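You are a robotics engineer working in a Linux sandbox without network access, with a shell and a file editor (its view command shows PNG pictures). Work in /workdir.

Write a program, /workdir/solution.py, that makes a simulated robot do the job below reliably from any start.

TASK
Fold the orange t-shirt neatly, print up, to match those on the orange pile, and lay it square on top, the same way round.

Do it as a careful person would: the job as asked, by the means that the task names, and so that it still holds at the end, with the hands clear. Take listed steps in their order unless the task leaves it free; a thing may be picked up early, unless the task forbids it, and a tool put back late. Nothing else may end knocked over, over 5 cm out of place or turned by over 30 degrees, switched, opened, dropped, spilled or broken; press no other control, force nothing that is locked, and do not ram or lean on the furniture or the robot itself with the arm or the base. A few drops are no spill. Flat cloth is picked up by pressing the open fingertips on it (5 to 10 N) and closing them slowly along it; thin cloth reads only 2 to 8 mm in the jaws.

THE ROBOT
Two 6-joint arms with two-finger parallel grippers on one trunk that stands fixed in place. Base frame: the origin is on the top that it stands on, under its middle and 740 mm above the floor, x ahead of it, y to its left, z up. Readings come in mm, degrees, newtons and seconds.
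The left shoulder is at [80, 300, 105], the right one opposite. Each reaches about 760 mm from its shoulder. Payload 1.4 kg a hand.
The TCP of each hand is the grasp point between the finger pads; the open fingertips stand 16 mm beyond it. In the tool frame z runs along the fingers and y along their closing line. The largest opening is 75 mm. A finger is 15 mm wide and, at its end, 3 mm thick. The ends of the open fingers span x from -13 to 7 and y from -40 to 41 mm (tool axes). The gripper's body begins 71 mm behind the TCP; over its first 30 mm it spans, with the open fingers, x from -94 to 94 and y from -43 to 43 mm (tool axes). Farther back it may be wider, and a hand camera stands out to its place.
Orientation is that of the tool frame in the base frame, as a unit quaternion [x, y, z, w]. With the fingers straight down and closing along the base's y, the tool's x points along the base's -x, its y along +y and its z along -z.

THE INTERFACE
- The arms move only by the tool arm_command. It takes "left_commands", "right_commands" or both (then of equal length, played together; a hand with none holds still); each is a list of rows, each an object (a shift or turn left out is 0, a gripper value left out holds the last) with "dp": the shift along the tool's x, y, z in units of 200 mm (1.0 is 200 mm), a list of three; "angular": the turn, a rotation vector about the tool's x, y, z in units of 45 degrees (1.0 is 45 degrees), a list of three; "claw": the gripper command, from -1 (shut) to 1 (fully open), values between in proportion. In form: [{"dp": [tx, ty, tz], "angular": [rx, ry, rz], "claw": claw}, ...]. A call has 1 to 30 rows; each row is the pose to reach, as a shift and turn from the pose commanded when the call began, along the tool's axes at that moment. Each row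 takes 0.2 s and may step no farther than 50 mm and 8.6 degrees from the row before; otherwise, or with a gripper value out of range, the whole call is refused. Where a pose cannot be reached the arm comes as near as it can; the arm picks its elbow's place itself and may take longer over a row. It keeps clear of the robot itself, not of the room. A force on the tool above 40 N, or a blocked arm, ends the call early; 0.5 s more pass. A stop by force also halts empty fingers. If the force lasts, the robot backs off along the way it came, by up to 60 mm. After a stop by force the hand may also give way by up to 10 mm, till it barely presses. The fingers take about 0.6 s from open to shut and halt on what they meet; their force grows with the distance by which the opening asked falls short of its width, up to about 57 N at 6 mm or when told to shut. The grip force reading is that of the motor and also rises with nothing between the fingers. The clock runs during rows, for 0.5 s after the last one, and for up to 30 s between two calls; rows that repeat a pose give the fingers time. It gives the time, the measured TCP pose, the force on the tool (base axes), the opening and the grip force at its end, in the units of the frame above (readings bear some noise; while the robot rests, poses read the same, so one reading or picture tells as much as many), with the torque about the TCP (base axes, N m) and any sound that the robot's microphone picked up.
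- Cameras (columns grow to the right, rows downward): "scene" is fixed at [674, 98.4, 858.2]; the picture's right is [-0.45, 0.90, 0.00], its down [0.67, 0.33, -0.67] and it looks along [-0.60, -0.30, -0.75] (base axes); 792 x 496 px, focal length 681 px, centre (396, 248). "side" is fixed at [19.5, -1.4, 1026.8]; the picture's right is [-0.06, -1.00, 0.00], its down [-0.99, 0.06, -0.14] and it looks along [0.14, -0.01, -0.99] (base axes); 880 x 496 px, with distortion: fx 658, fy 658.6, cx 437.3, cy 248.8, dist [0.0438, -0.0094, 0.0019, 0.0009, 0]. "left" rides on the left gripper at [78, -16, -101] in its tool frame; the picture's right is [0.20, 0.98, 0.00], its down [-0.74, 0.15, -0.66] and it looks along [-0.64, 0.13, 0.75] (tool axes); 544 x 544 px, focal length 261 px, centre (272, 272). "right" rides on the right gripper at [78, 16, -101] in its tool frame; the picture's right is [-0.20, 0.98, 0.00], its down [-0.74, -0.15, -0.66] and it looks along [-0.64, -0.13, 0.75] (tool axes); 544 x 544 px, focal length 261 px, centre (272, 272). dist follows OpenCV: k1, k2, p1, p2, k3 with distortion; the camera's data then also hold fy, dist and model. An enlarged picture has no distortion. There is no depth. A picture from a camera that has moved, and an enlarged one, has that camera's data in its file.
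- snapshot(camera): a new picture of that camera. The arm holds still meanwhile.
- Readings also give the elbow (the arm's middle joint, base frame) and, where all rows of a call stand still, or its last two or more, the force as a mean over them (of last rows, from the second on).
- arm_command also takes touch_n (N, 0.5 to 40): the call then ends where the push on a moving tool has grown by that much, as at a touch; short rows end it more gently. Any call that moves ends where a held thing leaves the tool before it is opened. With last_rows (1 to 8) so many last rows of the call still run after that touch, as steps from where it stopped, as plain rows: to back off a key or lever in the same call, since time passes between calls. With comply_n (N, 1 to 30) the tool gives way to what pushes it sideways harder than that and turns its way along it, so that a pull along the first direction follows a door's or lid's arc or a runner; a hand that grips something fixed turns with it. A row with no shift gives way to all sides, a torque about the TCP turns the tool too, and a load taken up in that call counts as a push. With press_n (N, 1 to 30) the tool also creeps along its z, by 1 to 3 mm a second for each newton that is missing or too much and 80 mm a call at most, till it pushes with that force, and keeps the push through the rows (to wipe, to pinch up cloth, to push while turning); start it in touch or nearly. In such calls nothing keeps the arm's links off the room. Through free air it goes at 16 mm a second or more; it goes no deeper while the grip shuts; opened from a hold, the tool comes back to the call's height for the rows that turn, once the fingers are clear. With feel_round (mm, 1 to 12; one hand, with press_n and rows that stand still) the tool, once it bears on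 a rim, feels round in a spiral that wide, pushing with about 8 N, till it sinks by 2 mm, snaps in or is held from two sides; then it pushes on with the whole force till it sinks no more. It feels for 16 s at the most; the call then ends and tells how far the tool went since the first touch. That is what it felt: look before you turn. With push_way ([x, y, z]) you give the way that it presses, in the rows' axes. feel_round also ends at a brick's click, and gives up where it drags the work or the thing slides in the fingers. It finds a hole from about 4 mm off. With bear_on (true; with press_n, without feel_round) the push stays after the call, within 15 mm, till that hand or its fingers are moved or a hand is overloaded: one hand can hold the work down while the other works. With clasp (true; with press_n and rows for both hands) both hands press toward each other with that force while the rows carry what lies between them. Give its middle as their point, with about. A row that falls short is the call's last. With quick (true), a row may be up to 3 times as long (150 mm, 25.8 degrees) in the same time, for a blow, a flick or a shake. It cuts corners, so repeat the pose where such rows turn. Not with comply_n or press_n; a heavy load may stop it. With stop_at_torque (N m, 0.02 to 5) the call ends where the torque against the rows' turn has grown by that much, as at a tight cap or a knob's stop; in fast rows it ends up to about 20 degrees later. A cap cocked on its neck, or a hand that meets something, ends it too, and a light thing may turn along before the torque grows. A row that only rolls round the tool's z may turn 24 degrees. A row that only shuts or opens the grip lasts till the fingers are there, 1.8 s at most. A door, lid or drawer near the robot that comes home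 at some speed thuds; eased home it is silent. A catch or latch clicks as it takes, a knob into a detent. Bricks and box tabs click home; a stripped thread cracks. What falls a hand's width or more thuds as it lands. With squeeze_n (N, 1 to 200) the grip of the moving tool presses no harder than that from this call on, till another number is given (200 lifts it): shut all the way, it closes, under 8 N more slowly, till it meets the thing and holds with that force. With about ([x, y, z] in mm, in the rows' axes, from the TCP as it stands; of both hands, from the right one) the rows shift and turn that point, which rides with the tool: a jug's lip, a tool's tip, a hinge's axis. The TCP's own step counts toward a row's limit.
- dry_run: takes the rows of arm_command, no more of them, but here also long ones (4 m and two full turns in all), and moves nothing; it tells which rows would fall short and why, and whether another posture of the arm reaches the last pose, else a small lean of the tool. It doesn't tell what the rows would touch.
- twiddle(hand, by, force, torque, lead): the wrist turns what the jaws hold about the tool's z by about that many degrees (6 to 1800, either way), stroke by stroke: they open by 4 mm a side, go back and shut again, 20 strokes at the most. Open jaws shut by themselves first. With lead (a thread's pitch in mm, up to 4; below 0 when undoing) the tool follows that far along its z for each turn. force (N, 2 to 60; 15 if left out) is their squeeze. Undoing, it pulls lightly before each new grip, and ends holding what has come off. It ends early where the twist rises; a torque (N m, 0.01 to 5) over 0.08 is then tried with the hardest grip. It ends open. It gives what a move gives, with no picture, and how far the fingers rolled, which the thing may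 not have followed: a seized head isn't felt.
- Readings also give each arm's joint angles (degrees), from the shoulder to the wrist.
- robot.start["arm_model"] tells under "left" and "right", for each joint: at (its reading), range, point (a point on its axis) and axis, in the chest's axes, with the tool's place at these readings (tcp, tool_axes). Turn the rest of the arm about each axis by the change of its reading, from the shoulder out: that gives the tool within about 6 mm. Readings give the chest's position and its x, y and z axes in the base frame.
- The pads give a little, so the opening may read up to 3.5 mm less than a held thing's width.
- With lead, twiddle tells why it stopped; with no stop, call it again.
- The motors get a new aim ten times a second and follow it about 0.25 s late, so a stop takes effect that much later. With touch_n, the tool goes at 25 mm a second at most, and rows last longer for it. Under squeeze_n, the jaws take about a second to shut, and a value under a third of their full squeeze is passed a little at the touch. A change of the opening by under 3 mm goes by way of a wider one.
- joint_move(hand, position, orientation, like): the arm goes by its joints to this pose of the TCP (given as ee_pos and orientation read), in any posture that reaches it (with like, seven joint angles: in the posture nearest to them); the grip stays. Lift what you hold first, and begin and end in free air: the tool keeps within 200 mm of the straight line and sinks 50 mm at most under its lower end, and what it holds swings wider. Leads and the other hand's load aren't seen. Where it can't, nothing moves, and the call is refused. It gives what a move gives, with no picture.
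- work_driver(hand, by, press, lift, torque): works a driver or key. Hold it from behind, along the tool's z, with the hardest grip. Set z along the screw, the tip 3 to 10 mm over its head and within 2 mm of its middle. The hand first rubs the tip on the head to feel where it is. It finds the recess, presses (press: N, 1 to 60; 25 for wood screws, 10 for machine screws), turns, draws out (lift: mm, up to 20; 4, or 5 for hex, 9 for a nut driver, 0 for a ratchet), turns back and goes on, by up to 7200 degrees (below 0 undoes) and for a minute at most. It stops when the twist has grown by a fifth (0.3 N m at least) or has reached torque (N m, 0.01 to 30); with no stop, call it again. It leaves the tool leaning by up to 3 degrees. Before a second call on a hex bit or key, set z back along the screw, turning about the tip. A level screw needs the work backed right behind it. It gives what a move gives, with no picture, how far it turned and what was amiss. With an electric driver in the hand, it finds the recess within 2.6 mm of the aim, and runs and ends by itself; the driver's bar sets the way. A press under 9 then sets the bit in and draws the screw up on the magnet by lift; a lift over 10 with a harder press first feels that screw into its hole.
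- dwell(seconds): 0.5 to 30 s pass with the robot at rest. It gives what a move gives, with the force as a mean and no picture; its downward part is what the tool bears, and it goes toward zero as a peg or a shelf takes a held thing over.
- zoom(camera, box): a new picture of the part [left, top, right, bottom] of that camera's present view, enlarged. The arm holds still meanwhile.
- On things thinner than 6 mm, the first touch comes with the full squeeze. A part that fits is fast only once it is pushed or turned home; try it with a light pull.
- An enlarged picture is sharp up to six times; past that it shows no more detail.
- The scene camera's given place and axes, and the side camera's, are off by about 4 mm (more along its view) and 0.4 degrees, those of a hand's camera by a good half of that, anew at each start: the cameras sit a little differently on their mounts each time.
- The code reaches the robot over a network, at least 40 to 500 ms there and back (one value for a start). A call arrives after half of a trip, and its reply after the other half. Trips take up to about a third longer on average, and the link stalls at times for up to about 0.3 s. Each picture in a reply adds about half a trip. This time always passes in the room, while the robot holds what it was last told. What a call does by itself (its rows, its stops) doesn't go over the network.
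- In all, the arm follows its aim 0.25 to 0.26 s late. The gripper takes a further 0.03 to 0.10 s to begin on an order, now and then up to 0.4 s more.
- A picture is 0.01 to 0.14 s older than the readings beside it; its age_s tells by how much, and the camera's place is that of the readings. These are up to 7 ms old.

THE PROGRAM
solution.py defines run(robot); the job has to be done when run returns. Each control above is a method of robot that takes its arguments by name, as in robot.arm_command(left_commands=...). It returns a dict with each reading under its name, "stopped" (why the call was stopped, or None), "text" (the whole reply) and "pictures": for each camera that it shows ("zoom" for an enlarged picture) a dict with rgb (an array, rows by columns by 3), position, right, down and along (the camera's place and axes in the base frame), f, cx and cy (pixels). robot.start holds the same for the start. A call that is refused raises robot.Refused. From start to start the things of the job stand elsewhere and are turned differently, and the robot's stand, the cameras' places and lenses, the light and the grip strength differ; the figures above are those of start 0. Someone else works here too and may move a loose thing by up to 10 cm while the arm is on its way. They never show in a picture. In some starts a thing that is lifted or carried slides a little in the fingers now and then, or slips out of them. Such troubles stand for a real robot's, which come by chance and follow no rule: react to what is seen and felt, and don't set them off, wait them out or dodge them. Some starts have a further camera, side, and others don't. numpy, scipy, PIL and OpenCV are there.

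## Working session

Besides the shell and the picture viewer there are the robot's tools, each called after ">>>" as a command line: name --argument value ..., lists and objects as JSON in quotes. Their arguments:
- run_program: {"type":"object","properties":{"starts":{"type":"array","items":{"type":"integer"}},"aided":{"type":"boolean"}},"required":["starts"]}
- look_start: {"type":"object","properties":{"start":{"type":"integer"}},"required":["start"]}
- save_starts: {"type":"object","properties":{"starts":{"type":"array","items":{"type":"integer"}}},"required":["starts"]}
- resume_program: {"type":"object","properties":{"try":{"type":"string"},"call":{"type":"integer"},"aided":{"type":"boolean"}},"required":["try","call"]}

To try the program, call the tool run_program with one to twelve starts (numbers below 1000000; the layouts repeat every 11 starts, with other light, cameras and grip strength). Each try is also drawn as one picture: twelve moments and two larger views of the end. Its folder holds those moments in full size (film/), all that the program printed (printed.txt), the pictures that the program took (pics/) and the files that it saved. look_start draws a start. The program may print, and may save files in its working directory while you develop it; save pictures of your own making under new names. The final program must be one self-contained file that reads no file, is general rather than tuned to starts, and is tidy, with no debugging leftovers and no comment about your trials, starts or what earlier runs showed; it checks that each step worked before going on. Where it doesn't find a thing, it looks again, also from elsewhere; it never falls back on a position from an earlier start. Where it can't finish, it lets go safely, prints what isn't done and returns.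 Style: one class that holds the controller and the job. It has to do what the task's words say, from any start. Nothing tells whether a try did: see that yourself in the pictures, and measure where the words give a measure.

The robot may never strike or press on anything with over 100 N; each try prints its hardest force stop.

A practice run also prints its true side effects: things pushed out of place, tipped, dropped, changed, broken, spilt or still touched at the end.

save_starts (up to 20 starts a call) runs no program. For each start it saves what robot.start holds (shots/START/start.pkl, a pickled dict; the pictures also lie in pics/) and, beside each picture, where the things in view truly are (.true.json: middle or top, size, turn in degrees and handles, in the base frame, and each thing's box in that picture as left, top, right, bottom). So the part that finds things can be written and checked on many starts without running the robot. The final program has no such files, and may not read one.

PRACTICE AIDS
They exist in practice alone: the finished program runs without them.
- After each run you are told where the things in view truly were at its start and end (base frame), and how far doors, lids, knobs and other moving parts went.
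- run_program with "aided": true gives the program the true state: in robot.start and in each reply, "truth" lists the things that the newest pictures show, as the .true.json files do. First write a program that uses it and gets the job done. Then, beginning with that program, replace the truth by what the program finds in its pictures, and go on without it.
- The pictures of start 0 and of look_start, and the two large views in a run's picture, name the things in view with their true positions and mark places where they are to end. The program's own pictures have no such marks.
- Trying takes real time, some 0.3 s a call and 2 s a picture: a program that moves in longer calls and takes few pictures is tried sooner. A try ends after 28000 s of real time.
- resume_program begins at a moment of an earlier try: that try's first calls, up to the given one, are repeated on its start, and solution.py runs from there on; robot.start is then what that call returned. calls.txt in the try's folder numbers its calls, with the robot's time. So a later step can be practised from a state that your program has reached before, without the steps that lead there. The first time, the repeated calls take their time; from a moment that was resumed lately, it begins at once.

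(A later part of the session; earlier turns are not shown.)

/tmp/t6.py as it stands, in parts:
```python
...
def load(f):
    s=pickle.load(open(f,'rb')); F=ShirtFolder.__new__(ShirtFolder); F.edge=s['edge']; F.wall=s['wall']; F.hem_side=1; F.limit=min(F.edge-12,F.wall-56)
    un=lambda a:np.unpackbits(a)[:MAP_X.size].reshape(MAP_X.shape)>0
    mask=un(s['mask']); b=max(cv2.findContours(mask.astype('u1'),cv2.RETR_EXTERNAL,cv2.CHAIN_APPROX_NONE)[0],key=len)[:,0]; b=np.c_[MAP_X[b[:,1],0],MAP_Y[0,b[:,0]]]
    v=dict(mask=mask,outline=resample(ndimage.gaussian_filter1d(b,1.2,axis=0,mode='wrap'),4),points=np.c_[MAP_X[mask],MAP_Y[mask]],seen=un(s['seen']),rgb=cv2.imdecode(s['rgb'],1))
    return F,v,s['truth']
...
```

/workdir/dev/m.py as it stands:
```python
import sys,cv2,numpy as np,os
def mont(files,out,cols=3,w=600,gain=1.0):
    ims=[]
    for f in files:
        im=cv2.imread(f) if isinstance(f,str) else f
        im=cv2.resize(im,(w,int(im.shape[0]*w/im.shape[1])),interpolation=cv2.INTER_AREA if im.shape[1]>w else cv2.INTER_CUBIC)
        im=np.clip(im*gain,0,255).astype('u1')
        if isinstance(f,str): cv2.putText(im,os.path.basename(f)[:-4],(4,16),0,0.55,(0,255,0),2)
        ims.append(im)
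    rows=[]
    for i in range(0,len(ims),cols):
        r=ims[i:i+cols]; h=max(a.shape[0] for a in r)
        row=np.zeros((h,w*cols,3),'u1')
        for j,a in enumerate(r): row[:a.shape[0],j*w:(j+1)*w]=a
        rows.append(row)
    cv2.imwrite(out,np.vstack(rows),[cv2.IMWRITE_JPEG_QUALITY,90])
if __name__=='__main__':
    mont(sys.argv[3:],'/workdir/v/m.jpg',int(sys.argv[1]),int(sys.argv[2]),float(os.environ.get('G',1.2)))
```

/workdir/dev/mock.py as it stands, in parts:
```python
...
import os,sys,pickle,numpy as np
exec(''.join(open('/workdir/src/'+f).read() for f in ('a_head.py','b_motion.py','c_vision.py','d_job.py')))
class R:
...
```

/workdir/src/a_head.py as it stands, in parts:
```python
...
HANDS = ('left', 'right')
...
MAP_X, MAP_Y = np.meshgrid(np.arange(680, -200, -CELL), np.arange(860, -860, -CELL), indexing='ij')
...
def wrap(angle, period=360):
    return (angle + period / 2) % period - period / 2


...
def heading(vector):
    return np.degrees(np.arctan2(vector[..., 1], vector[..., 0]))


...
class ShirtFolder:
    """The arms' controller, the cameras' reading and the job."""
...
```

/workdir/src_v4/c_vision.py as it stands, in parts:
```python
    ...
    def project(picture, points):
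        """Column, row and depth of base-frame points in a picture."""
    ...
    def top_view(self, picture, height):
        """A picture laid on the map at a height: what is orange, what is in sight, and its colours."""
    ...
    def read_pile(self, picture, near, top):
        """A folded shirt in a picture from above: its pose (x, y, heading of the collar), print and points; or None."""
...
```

>>> run_program --starts '[11,12,13,14,15,16,17,18,19,20,21]' --aided true

```text
start 11: the program ran to its end; ended at 173 s after 102 calls; force stops 0; side effects: none; picture: runs/017_start11/film.png
truly, at the start (base frame, mm): orange t-shirt middle [146.0, 12.0, 30.0], its own corners (two of the hem, then the upper outer ends) [[224.0, -6.0, 2.0], [156.0, 41.0, 4.0], [154.0, 98.0, 1.0], [205.0, -75.0, 1.0]], the middle of its top edge [46.0, 32.0, 9.0], 18% lying open; folded orange t-shirt middle [205.0, 520.0, 31.0], turned 90.0 degrees; folded orange t-shirt middle [196.0, 516.0, 10.0], turned 88.0 degrees
truly, at the end (base frame, mm): orange t-shirt middle [146.0, 12.0, 30.0], its own corners (two of the hem, then the upper outer ends) [[224.0, -6.0, 2.0], [156.0, 41.0, 4.0], [154.0, 98.0, 1.0], [205.0, -75.0, 1.0]], the middle of its top edge [46.0, 32.0, 9.0], 18% lying open; folded orange t-shirt middle [208.0, 527.0, 31.0], turned 91.0 degrees; folded orange t-shirt middle [205.0, 527.0, 10.0], turned 91.0 degrees
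DONE 172.8

start 12: the program ran to its end; ended at 46 s after 29 calls; force stops 0; side effects: club pile was pushed out of place; picture: runs/017_start12/film.png
truly, at the start (base frame, mm): orange t-shirt middle [162.0, -102.0, 30.0], its own corners (two of the hem, then the upper outer ends) [[82.0, -91.0, 2.0], [154.0, -132.0, 4.0], [160.0, -189.0, 1.0], [96.0, -20.0, 1.0]], the middle of its top edge [263.0, -115.0, 9.0], 18% lying open; folded orange t-shirt middle [112.0, -540.0, 10.0], turned -63.0 degrees; folded orange t-shirt middle [106.0, -549.0, 31.0], turned -60.0 degrees
truly, at the end (base frame, mm): orange t-shirt middle [162.0, -102.0, 30.0], its own corners (two of the hem, then the upper outer ends) [[82.0, -91.0, 2.0], [154.0, -132.0, 4.0], [160.0, -189.0, 1.0], [96.0, -20.0, 1.0]], the middle of its top edge [263.0, -115.0, 9.0], 18% lying open; folded orange t-shirt middle [224.0, -462.0, 10.0], turned -57.0 degrees; folded orange t-shirt middle [224.0, -468.0, 31.0], turned -54.0 degrees
 s.robot.say('   floor',o); return o
  File "solution.py", line 1021, in feel_table
    self.move({hand: {'at': goal['at'] + height * UP}, 'step': 15})
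    ~~~~~~~~~^^^^^^^^^^^^^^^^^^^^^^^^^^^^^^^^^^^^^^^^^^^^^^^^^^^^^^
  File "solution.py", line 206, in move
    raise RuntimeError(f"a move ended early ({self.state['stopped'] or 'it fell short'})")
RuntimeError: a move ended early (it fell short)

start 13: the program ran to its end; ended at 152 s after 97 calls; force stops 0; side effects: none; picture: runs/017_start13/film.png
truly, at the start (base frame, mm): orange t-shirt middle [183.0, -132.0, 30.0], its own corners (two of the hem, then the upper outer ends) [[120.0, -82.0, 2.0], [161.0, -153.0, 4.0], [137.0, -205.0, 1.0], [168.0, -28.0, 1.0]], the middle of its top edge [264.0, -194.0, 9.0], 18% lying open; folded orange t-shirt middle [134.0, -554.0, 10.0], turned -89.0 degrees; folded orange t-shirt middle [123.0, -561.0, 31.0], turned -87.0 degrees
truly, at the end (base frame, mm): orange t-shirt middle [183.0, -132.0, 30.0], its own corners (two of the hem, then the upper outer ends) [[120.0, -82.0, 2.0], [161.0, -153.0, 4.0], [137.0, -205.0, 1.0], [168.0, -28.0, 1.0]], the middle of its top edge [264.0, -195.0, 9.0], 18% lying open; folded orange t-shirt middle [129.0, -567.0, 31.0], turned -89.0 degrees
DONE 152.0

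start 14: the program ran to its end; ended at 30 s after 18 calls; force stops 0; side effects: none; picture: runs/017_start14/film.png
truly, at the start (base frame, mm): orange t-shirt middle [195.0, -38.0, 30.0], its own corners (two of the hem, then the upper outer ends) [[123.0, -3.0, 2.0], [179.0, -64.0, 4.0], [167.0, -120.0, 1.0], [158.0, 60.0, 1.0]], the middle of its top edge [288.0, -81.0, 9.0], 17% lying open; folded orange t-shirt middle [202.0, -584.0, 10.0], turned -105.0 degrees; folded orange t-shirt middle [192.0, -582.0, 31.0], turned -103.0 degrees
truly, at the end (base frame, mm): orange t-shirt middle [195.0, -38.0, 30.0], its own corners (two of the hem, then the upper outer ends) [[123.0, -3.0, 2.0], [179.0, -64.0, 4.0], [167.0, -120.0, 1.0], [158.0, 60.0, 1.0]], the middle of its top edge [288.0, -81.0, 9.0], 17% lying open; folded orange t-shirt middle [192.0, -582.0, 31.0], turned -103.0 degrees; folded orange t-shirt middle [202.0, -584.0, 10.0], turned -105.0 degrees; teal cloth middle [166.0, -1020.0, 17.0], its own corners [[150.0, -912.0, 2.0], [272.0, -1029.0, 2.0], [185.0, -1049.0, 60.0], [58.0, -994.0, 17.0]], 28% lying open; yellow eraser middle [-24.0, -965.0, 15.0], turned -84.0 degrees
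op)
                                                                                                                                                                                                                                 ~~~~~~~~~~~~^^^^^^^^^
  File "solution.py", line 1037, in push
    raise RuntimeError('the fingers came down on the pile')
RuntimeError: the fingers came down on the pile

start 15: the program ran to its end; ended at 136 s after 80 calls; force stops 0; side effects: none; picture: runs/017_start15/film.png
truly, at the start (base frame, mm): orange t-shirt middle [198.0, 67.0, 30.0], its own corners (two of the hem, then the upper outer ends) [[278.0, 77.0, 2.0], [198.0, 98.0, 4.0], [178.0, 151.0, 1.0], [282.0, 4.0, 1.0]], the middle of its top edge [97.0, 53.0, 9.0], 17% lying open; folded orange t-shirt middle [271.0, 509.0, 31.0], turned 92.0 degrees; folded orange t-shirt middle [263.0, 504.0, 10.0], turned 89.0 degrees; flash card pack middle [319.0, -685.0, 9.0], turned 97.0 degrees
truly, at the end (base frame, mm): orange t-shirt middle [198.0, 67.0, 30.0], its own corners (two of the hem, then the upper outer ends) [[278.0, 77.0, 2.0], [198.0, 98.0, 4.0], [178.0, 151.0, 1.0], [282.0, 4.0, 1.0]], the middle of its top edge [97.0, 53.0, 9.0], 17% lying open; folded orange t-shirt middle [268.0, 496.0, 31.0], turned 89.0 degrees; folded orange t-shirt middle [265.0, 496.0, 10.0], turned 89.0 degrees
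truly, parts that move: brown mailer right inner wall turns from 90 (shut) to 0 (open) degrees: 0 at the start, 0 to 0 on the way, 0 at the end; brown mailer right wall top turns from 90 (shut) to 0 (open) degrees: 0 at the start, 0 to 0 on the way, 0 at the end
DONE 135.5

start 16: the program ran to its end; ended at 140 s after 76 calls; force stops 0; side effects: club pile was pushed out of place; picture: runs/017_start16/film.png
truly, at the start (base frame, mm): orange t-shirt middle [221.0, -67.0, 30.0], its own corners (two of the hem, then the upper outer ends) [[142.0, -79.0, 2.0], [222.0, -98.0, 4.0], [244.0, -150.0, 1.0], [135.0, -7.0, 1.0]], the middle of its top edge [322.0, -50.0, 9.0], 18% lying open; folded orange t-shirt middle [193.0, -545.0, 10.0], turned -62.0 degrees; folded orange t-shirt middle [187.0, -554.0, 31.0], turned -59.0 degrees
truly, at the end (base frame, mm): orange t-shirt middle [221.0, -67.0, 30.0], its own corners (two of the hem, then the upper outer ends) [[142.0, -79.0, 2.0], [222.0, -98.0, 4.0], [244.0, -150.0, 1.0], [135.0, -7.0, 1.0]], the middle of its top edge [322.0, -50.0, 9.0], 18% lying open; folded orange t-shirt middle [327.0, -382.0, 31.0], turned -55.0 degrees; folded orange t-shirt middle [331.0, -382.0, 10.0], turned -58.0 degrees
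op)
                                                                                                                                                                                                                                 ~~~~~~~~~~~~^^^^^^^^^
  File "solution.py", line 1037, in push
    raise RuntimeError('the fingers came down on the pile')
RuntimeError: the fingers came down on the pile

start 17: the program ran to its end; ended at 170 s after 89 calls; force stops 0; side effects: none; picture: runs/017_start17/film.png
truly, at the start (base frame, mm): orange t-shirt middle [213.0, -55.0, 30.0], its own corners (two of the hem, then the upper outer ends) [[132.0, -50.0, 2.0], [207.0, -85.0, 4.0], [218.0, -141.0, 1.0], [141.0, 22.0, 1.0]], the middle of its top edge [315.0, -59.0, 9.0], 18% lying open; folded orange t-shirt middle [217.0, -523.0, 10.0], turned -77.0 degrees; folded orange t-shirt middle [207.0, -536.0, 31.0], turned -74.0 degrees
truly, at the end (base frame, mm): orange t-shirt middle [213.0, -55.0, 30.0], its own corners (two of the hem, then the upper outer ends) [[132.0, -50.0, 2.0], [207.0, -85.0, 4.0], [218.0, -141.0, 1.0], [141.0, 22.0, 1.0]], the middle of its top edge [315.0, -59.0, 9.0], 18% lying open; folded orange t-shirt middle [192.0, -545.0, 31.0], turned -77.0 degrees; folded orange t-shirt middle [201.0, -539.0, 10.0], turned -78.0 degrees
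DONE 170.1

start 18: the program ran to its end; ended at 120 s after 72 calls; force stops 0; side effects: club pile was pushed out of place; picture: runs/017_start18/film.png
truly, at the start (base frame, mm): orange t-shirt middle [207.0, -116.0, 30.0], its own corners (two of the hem, then the upper outer ends) [[134.0, -82.0, 2.0], [191.0, -142.0, 4.0], [180.0, -198.0, 1.0], [169.0, -19.0, 1.0]], the middle of its top edge [301.0, -158.0, 9.0], 18% lying open; folded orange t-shirt middle [248.0, -518.0, 10.0], turned -93.0 degrees; folded orange t-shirt middle [240.0, -520.0, 31.0], turned -91.0 degrees
truly, at the end (base frame, mm): orange t-shirt middle [207.0, -118.0, 29.0], its own corners (two of the hem, then the upper outer ends) [[134.0, -82.0, 2.0], [191.0, -143.0, 4.0], [179.0, -199.0, 1.0], [170.0, -19.0, 1.0]], the middle of its top edge [297.0, -174.0, 11.0], 18% lying open; folded orange t-shirt middle [234.0, -440.0, 31.0], turned -90.0 degrees; folded orange t-shirt middle [248.0, -441.0, 10.0], turned -94.0 degrees
n locate_pile
    o=super().locate_pile(*a); s.robot.say('   located',o,'slabs',s.slabs()); return o
  File "solution.py", line 964, in locate_pile
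    pose, flask, points = self.overlook(near[:2], top)
                          ~~~~~~~~~~~~~^^^^^^^^^^^^^^^
  File "solution.py", line 958, in overlook
    raise RuntimeError('the pile is not where it was')
RuntimeError: the pile is not where it was

start 19: the program ran to its end; ended at 149 s after 89 calls; force stops 0; side effects: none; picture: runs/017_start19/film.png
truly, at the start (base frame, mm): orange t-shirt middle [135.0, -49.0, 30.0], its own corners (two of the hem, then the upper outer ends) [[72.0, 1.0, 2.0], [113.0, -70.0, 4.0], [89.0, -122.0, 1.0], [120.0, 55.0, 1.0]], the middle of its top edge [216.0, -111.0, 9.0], 18% lying open; folded orange t-shirt middle [186.0, -492.0, 10.0], turned -76.0 degrees; folded orange t-shirt middle [176.0, -505.0, 31.0], turned -73.0 degrees
truly, at the end (base frame, mm): orange t-shirt middle [135.0, -49.0, 30.0], its own corners (two of the hem, then the upper outer ends) [[72.0, 1.0, 2.0], [113.0, -70.0, 4.0], [89.0, -122.0, 1.0], [120.0, 55.0, 1.0]], the middle of its top edge [216.0, -111.0, 9.0], 18% lying open; folded orange t-shirt middle [166.0, -516.0, 31.0], turned -76.0 degrees; folded orange t-shirt middle [174.0, -508.0, 10.0], turned -78.0 degrees
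DONE 148.6

start 20: the program ran to its end; ended at 183 s after 116 calls; force stops 0; side effects: none; picture: runs/017_start20/film.png
truly, at the start (base frame, mm): orange t-shirt middle [231.0, -126.0, 30.0], its own corners (two of the hem, then the upper outer ends) [[152.0, -138.0, 2.0], [232.0, -157.0, 4.0], [254.0, -209.0, 1.0], [145.0, -66.0, 1.0]], the middle of its top edge [332.0, -109.0, 9.0], 18% lying open; folded orange t-shirt middle [121.0, -565.0, 10.0], turned -113.0 degrees; folded orange t-shirt middle [111.0, -567.0, 31.0], turned -110.0 degrees
truly, at the end (base frame, mm): orange t-shirt middle [230.0, -126.0, 29.0], its own corners (two of the hem, then the upper outer ends) [[152.0, -138.0, 2.0], [232.0, -157.0, 4.0], [254.0, -209.0, 1.0], [145.0, -66.0, 1.0]], the middle of its top edge [333.0, -112.0, 8.0], 18% lying open; folded orange t-shirt middle [122.0, -565.0, 31.0], turned -120.0 degrees
DONE 183.4

start 21: the program ran to its end; ended at 174 s after 115 calls; force stops 0; side effects: none; picture: runs/017_start21/film.png
truly, at the start (base frame, mm): orange t-shirt middle [189.0, -148.0, 30.0], its own corners (two of the hem, then the upper outer ends) [[115.0, -117.0, 2.0], [174.0, -175.0, 4.0], [165.0, -232.0, 1.0], [147.0, -52.0, 1.0]], the middle of its top edge [284.0, -187.0, 9.0], 18% lying open; folded orange t-shirt middle [186.0, -527.0, 10.0], turned -62.0 degrees; folded orange t-shirt middle [180.0, -536.0, 31.0], turned -60.0 degrees
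truly, at the end (base frame, mm): orange t-shirt middle [189.0, -148.0, 30.0], its own corners (two of the hem, then the upper outer ends) [[115.0, -117.0, 2.0], [174.0, -175.0, 4.0], [165.0, -232.0, 1.0], [147.0, -52.0, 1.0]], the middle of its top edge [284.0, -187.0, 9.0], 18% lying open; folded orange t-shirt middle [179.0, -521.0, 31.0], turned -65.0 degrees; folded orange t-shirt middle [185.0, -519.0, 10.0], turned -64.0 degrees
DONE 174.3
```

```bash
cd /workdir; for s in 12 14 16 18; do echo == $s; grep -v "^#" runs/017_start$s/log.txt | grep -v "route"| tail -5| cut -c1-140;  grep "^#" runs/017_start$s/log.txt | tail -7 | cut -c1-300; done; for s in 11 13 15 17 19 20 21; do echo == $s;  grep "floor\|located" runs/017_start$s/log.txt | cut -c1-90 | paste - - ; done
```

```text
== 12
   push 32 151 skew 0 lean 5 from [101.2, -532.3, 32.7]
   floor 8.3
   read [223.0, -448.0, 40.0] 36004 slabs [[224, -462, 33], [224, -468, 36]]
   located [215.1, -452.8, 39.6] slabs [[224, -462, 33], [224, -468, 36]]
   push -78 98 skew -27 lean 5 from [215.1, -452.8, 39.6]
#21 push/push 3 t=34/24 r[84, -541, 30] F[-2, -4, 1] w75.0 
#22 push/push 3 t=35/26 r[118, -520, 29] F[-1, -5, 0] w75.0 
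#23 push/push 3 t=36/27 r[94, -545, 102] F[0, 0, -2] w75.0 
#24 overlook/swing 6 t=39/28 r[174, -490, 259] F[-1, 0, 2] w75.0 
#26 locate_pile/swing 14 t=42/30 r[180, -515, 107] F[-1, 0, 1] w75.0 
#28 feel_table/swing 7 t=45/32 r[189, -298, 104] F[0, -1, 2] w75.0 
#29 feel_table/feel_table 4 t=46/33 r[180, -295, 60] F[1, -2, 2] w75.0 ["right hand out of reach, approached as far as the arm can: row 4 (row 4: the arm would meet the robot's body; short by 16.0 mm and 0.0 degrees)"]
== 14
   read [200.0, -595.0, -13.0] 45684 slabs [[202, -584, -15], [192, -582, -13]]
   located [196.1, -586.2, -13.2] slabs [[202, -584, -15], [192, -582, -13]]
   push 69 161 skew -7 lean 0 from [196.1, -586.2, -13.2]
   floor None
   floor None
#11 locate_pile/swing 15 t=22/14 r[137, -603, 109] F[0, 0, 1] w75.0 
#13 feel_table/swing 4 t=24/16 r[145, -725, 107] F[-1, 9, -2] w75.0 
#14 feel_table/feel_table 4 t=25/16 r[145, -727, 54] F[0, 0, 2] w75.0 
#15 feel_table/feel_table 2 t=26/17 r[147, -728, 92] F[0, -3, 0] w75.0 
#16 feel_table/swing 2 t=27/17 r[137, -742, 97] F[0, 5, -3] w75.0 
#17 feel_table/feel_table 4 t=29/18 r[138, -752, 54] F[0, 2, 1] w75.0 
#18 feel_table/feel_table 2 t=30/19 r[138, -752, 85] F[0, 0, -2] w75.0 
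== 16
   read [325.0, -369.0, 34.0] 41056 slabs [[331, -382, 32], [327, -382, 35]]
   located [320.3, -375.0, 34.0] slabs [[331, -382, 32], [327, -382, 35]]
   push -128 118 skew 16 lean 0 from [320.3, -375.0, 34.0]
   floor None
   floor None
#70 release/travel 21 t=129/79 l[315, 348, 354] F[-2, 0, -5] w45.0 r[322, -344, 361] F[-1, 0, -4] w45.0 
#71 feel_table/swing 10 t=132/81 r[432, -244, 113] F[0, 0, 1] w75.0 
#72 feel_table/feel_table 4 t=134/82 r[435, -242, 54] F[0, 0, 3] w75.0 
#73 feel_table/feel_table 2 t=136/83 r[438, -241, 99] F[-4, 0, -1] w75.0 
#74 feel_table/swing 2 t=137/83 r[445, -223, 106] F[-9, -2, -3] w75.0 
#75 feel_table/feel_table 4 t=139/84 r[445, -222, 54] F[0, 0, 2] w75.0 
#76 feel_table/feel_table 2 t=140/85 r[452, -221, 101] F[-4, -1, -1] w75.0 
== 18
   located [286.5, -325.1, 8.1] slabs [[295, -317, 7], [284, -316, 12]]
   push -104 120 skew -22 lean 5 from [286.5, -325.1, 8.1]
   floor 4.8
   read None None slabs [[248, -441, -4], [234, -440, 0]]
   read None None slabs [[248, -441, -4], [234, -440, 0]]
#64 push/push 3 t=105/85 r[316, -209, 26] F[4, 3, 0] w75.0 
#65 push/push 3 t=107/91 r[306, -249, 26] F[3, 2, 0] w75.0 
#66 push/push 3 t=108/97 r[296, -288, 26] F[4, 3, 0] w75.0 
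#67 push/push 3 t=109/99 r[285, -329, 26] F[3, 2, 0] w75.0 
#68 push/push 3 t=111/100 r[300, -296, 99] F[0, -1, -1] w75.0 
#69 overlook/swing 30 t=118/103 r[198, -471, 257] F[0, -2, 4] w75.0 
#71 overlook/swing 4 t=120/105 r[272, -378, 261] F[0, 0, 0] w75.0 
== 11
   located [201.9, 511.2, 182.2] slabs [[196, 516, 178], [205, 520, -180]]	   floor 9.0
   located [353.0, 496.4, 180.0] slabs [[337, 506, 178], [356, 505, 179]]	   floor 6.5
   located [346.5, 327.5, 187.1] slabs [[328, 340, -176], [349, 337, -175]]	   floor 6.2
   located [304.4, 325.8, 189.1] slabs [[302, 337, -174], [307, 335, -173]]	   floor 3.3
   located [275.6, 502.4, 178.3] slabs [[279, 515, 176], [279, 511, 176]]	   floor 6.3
   located [204.2, 518.2, 184.0] slabs [[205, 527, -179], [208, 527, -179]]	
== 13
   located [130.3, -546.8, 3.3] slabs [[134, -554, 1], [123, -561, 3]]	   floor 4.0
   located [291.2, -525.8, 10.6] slabs [[297, -529, 7], [291, -540, 10]]	   floor None
   floor 6.4	   located [292.8, -334.2, 8.0] slabs [[303, -341, 6], [297, -341, 8]]
   floor 2.6	   located [276.4, -520.6, 0.0] slabs [[279, -537, -2], [275, -535, -1]]
   floor 5.3	   located [135.7, -554.7, -0.0] slabs [[136, -566, 0], [129, -567, 1]]
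== 15
   located [268.2, 498.4, -176.6] slabs [[263, 504, 179], [271, 509, -178]]	   floor 4.9
   located [317.2, 329.8, -171.3] slabs [[305, 342, -174], [321, 340, -175]]	   floor 4.2
   located [299.1, 475.3, -180.0] slabs [[293, 491, 177], [304, 489, 176]]	   floor 4.4
   located [264.6, 484.6, -178.9] slabs [[265, 496, 179], [268, 496, 179]]	
== 17
   located [188.3, -541.0, 17.9] slabs [[217, -523, 13], [207, -536, 16]]	   floor 5.9
   located [342.4, -476.4, 23.6] slabs [[359, -466, 19], [354, -474, 20]]	   floor 5.2
   located [317.7, -354.2, 24.0] slabs [[332, -356, 20], [326, -354, 21]]	   floor 4.7
   located [280.0, -502.5, 14.0] slabs [[303, -491, 10], [293, -499, 12]]	   floor 5.2
   located [173.5, -549.5, 15.9] slabs [[201, -539, 12], [192, -545, 13]]	
== 19
   located [158.7, -503.3, 20.6] slabs [[186, -492, 14], [176, -505, 17]]	   floor 5.6
   located [332.0, -444.7, 26.6] slabs [[345, -436, 20], [342, -444, 23]]	   floor 7.4
   located [321.9, -369.5, 25.0] slabs [[333, -371, 20], [328, -368, 23]]	   floor 2.2
   located [311.2, -439.5, 18.4] slabs [[327, -432, 12], [320, -440, 14]]	   floor 4.8
   located [149.0, -513.1, 17.7] slabs [[174, -508, 12], [166, -516, 14]]	
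== 20
   located [127.9, -554.3, -19.5] slabs [[121, -565, -23], [111, -567, -20]]	   floor 4.5
   located [219.8, -574.3, -13.5] slabs [[212, -591, -17], [208, -590, -14]]	   floor 6.7
   located [268.2, -445.2, -17.0] slabs [[261, -465, -18], [262, -457, -16]]	   floor 3.7
   located [306.4, -335.4, -15.3] slabs [[306, -351, -17], [306, -344, -16]]	   floor 3.9
   located [258.8, -451.4, -24.4] slabs [[253, -464, -25], [252, -465, -25]]	   floor 1.2
   located [214.6, -566.4, -25.0] slabs [[204, -580, -25], [202, -580, -25]]	   floor 8.1
   located [138.7, -552.4, -29.6] slabs [[124, -564, -30], [122, -565, -30]]	
== 21
   located [170.6, -549.8, 31.0] slabs [[186, -527, 28], [180, -536, 30]]	   floor 12.4
   located [267.3, -465.1, 34.1] slabs [[265, -454, 34], [269, -456, 34]]	   floor 9.2
   located [356.6, -400.4, 34.6] slabs [[355, -397, 33], [358, -399, 33]]	   floor None
   floor 5.9	   located [330.8, -366.9, 34.5] slabs [[331, -369, 35], [330, -366, 34]]
   floor 4.9	   located [229.2, -463.9, 26.6] slabs [[240, -450, 27], [233, -454, 26]]
   floor 1.8	   located [147.8, -548.9, 21.4] slabs [[165, -532, 22], [158, -535, 21]]
   floor 11.5	   located [169.5, -534.1, 26.6] slabs [[185, -519, 26], [179, -521, 25]]
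```

```bash
cd /workdir; ls runs/017_start18/*.jpg runs/017_start13/z*; python3 dev/m.py 2 500 $(ls runs/017_start18/h*.jpg | tail -2)
```

```text
runs/017_start13/z048_staged_side.jpg
runs/017_start13/z048_staged_side.pkl
runs/017_start13/z049_staged_scene.jpg
runs/017_start13/z049_staged_scene.pkl
runs/017_start13/z056_lay4_side.jpg
runs/017_start13/z056_lay4_side.pkl
runs/017_start13/z057_lay4_scene.jpg
runs/017_start13/z057_lay4_scene.pkl
runs/017_start13/z060_lay1_side.jpg
runs/017_start13/z060_lay1_side.pkl
runs/017_start13/z061_lay1_scene.jpg
runs/017_start13/z061_lay1_scene.pkl
runs/017_start18/h007.jpg
runs/017_start18/h010.jpg
runs/017_start18/h024.jpg
runs/017_start18/h038.jpg
runs/017_start18/h070.jpg
runs/017_start18/h072.jpg
runs/017_start18/z042_staged_side.jpg
runs/017_start18/z043_staged_scene.jpg
runs/017_start18/z050_lay4_side.jpg
runs/017_start18/z051_lay4_scene.jpg
runs/017_start18/z054_lay1_side.jpg
runs/017_start18/z055_lay1_scene.jpg
```

View /workdir/v/m.jpg

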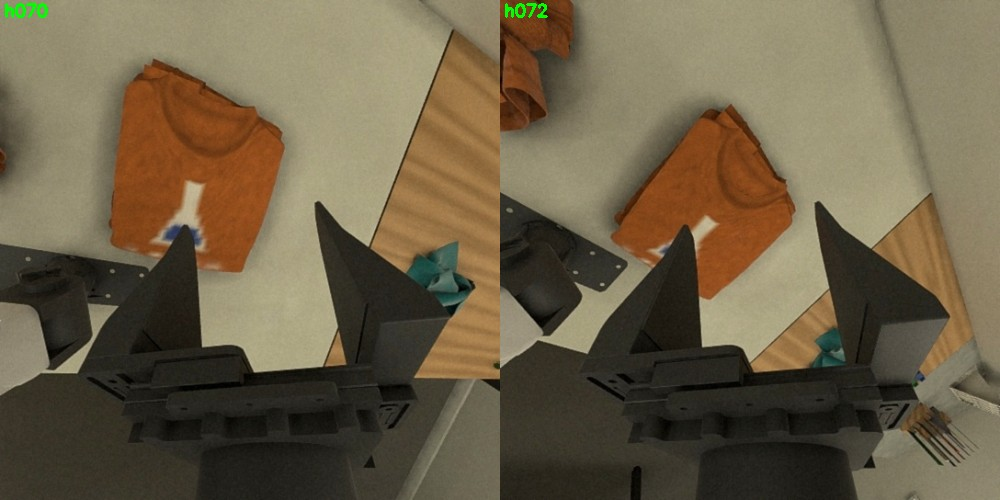

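```bash
cd /workdir; cat > dev/tips.py <<'EOF'
import sys,glob,pickle,numpy as np,cv2,os
exec(''.join(open('/workdir/src/'+f).read() for f in ('a_head.py','b_motion.py','c_vision.py','d_job.py')))
run,name=sys.argv[1:3]; out=[]
for f in sorted(glob.glob(f'/workdir/runs/{run}_start*/z*_{name}_side.pkl')):
    d=pickle.load(open(f,'rb')); im=cv2.imread(f[:-3]+'jpg'); p=d['p']; row=[]
    for h in HANDS:
        at,A=d['pose'][h]; tip=at+18*A[:,2]; u,v,z=ShirtFolder.project(p,tip); k=p['f']/z
        c=cv2.getRectSubPix(im,(int(130*k),int(130*k)),(float(u),float(v))); c=cv2.resize(c,(260,260),interpolation=cv2.INTER_CUBIC)
        for r in (20,40): cv2.circle(c,(130,130),r,(0,255,0),1)
        cv2.putText(c,f.split('start')[1][:2]+h[0],(3,14),0,.5,(0,255,255),1); row.append(c)
    out+=row
while len(out)%6: out.append(out[0]*0)
cv2.imwrite('/workdir/v/m.jpg',np.vstack([np.hstack(out[i:i+6]) for i in range(0,len(out),6)]))
EOF
python3 dev/tips.py 017 lay1
```

```text
(no output)
```

View /workdir/v/m.jpg

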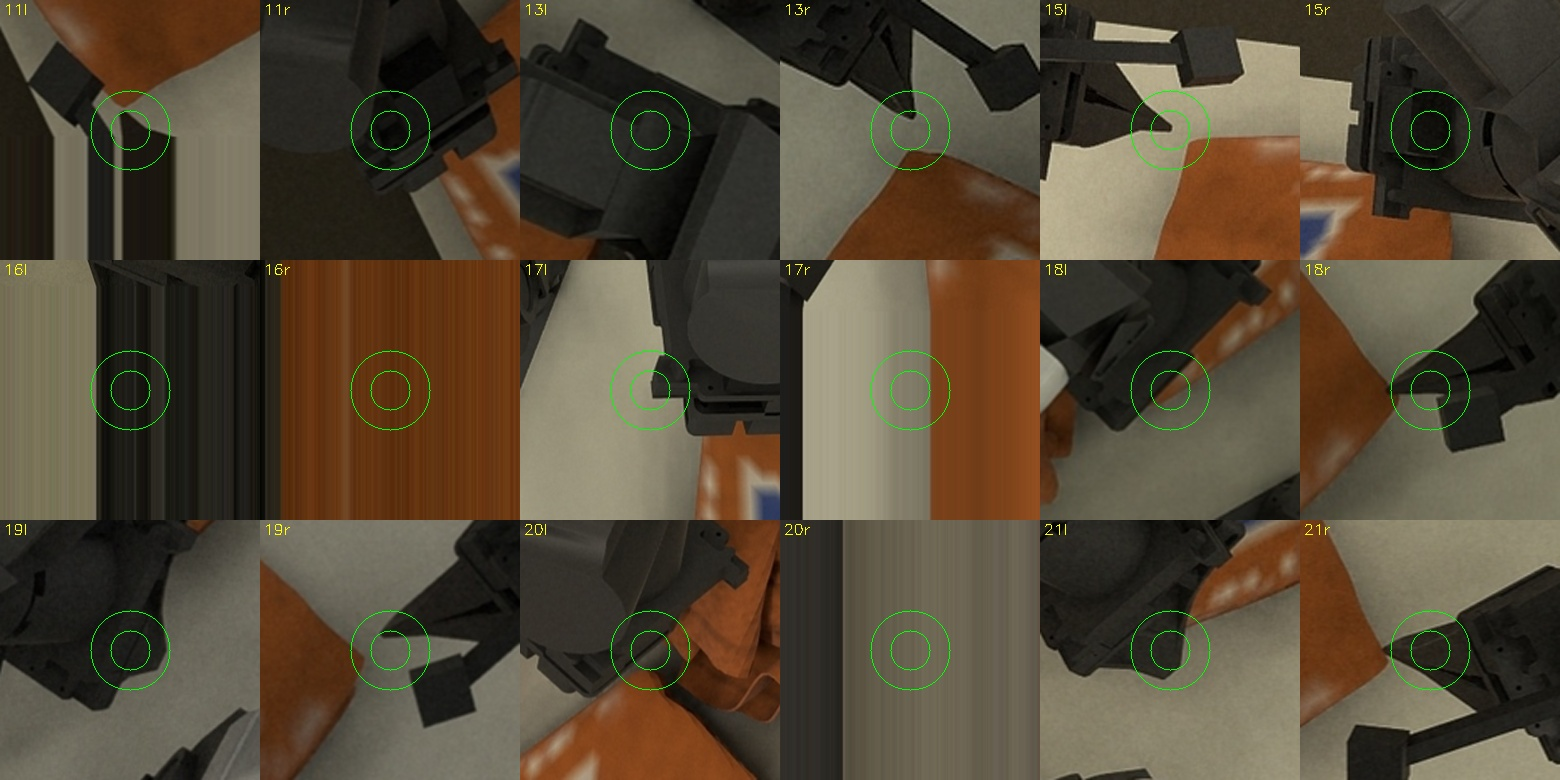

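```bash
cd /workdir; cat > /tmp/t27.py <<'EOF'
import sys,glob,pickle,numpy as np,cv2,os
exec(''.join(open('/workdir/src/'+f).read() for f in ('a_head.py','b_motion.py','c_vision.py','d_job.py')))
F=ShirtFolder.__new__(ShirtFolder); out=[]; E=[]
for f in sorted(glob.glob('/workdir/runs/017_start*/h*.pkl')):
    d=pickle.load(open(f,'rb')); F.pose=lambda h:d['pose'][h]
    o=F.read_pile(d['p'],d['near'],d['top'])
    if not o or True not in d['piles']: continue
    pose,flask,pts=o; cloth,_,rgb=F.top_view(d['p'],d['top'])
    dist=np.hypot(MAP_X-flask[0],MAP_Y-flask[1])
    ink=~cloth&(dist<100)&(rgb[...,2]>1.8*np.median(rgb[cloth&(dist<100)][:,2]))
    lab,_=ndimage.label(ink); k=np.bincount(lab[(dist<12)&ink],minlength=2).argmax()
    neck=(lab==k)&(dist>42)&(dist<75)
    a=heading(np.array([MAP_X[neck].mean(),MAP_Y[neck].mean()])-flask); t=d['piles'][True]['yaw']+90
    E.append((wrap(a-t),wrap(pose[2]-t),neck.sum()))
    i,j=int((680-flask[0])/2),int((860-flask[1])/2); im=rgb[...,::-1].copy(); im[neck]=(0,255,0)
    c=cv2.resize(np.pad(im,((60,60),(60,60),(0,0)))[i:i+120,j:j+120],(180,180)); cv2.putText(c,'%s %.1f %.1f'%(f.split('start')[1][:2],*E[-1][:2]),(2,14),0,.5,(255,255,255),1); out.append(c)
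E=np.array(E); print(len(E),np.nanmean(E,0),np.nanstd(E,0))
out=out[::2][:32]
while len(out)%8: out.append(out[0]*0)
cv2.imwrite('/workdir/v/m.jpg',np.vstack([np.hstack(out[i:i+8]) for i in range(0,len(out),8)]))
EOF
python3 /tmp/t27.py
```

```text
60 [  0.92656502   1.10059225 175.03333333] [1.54915602 1.71740502 8.57897948]
```

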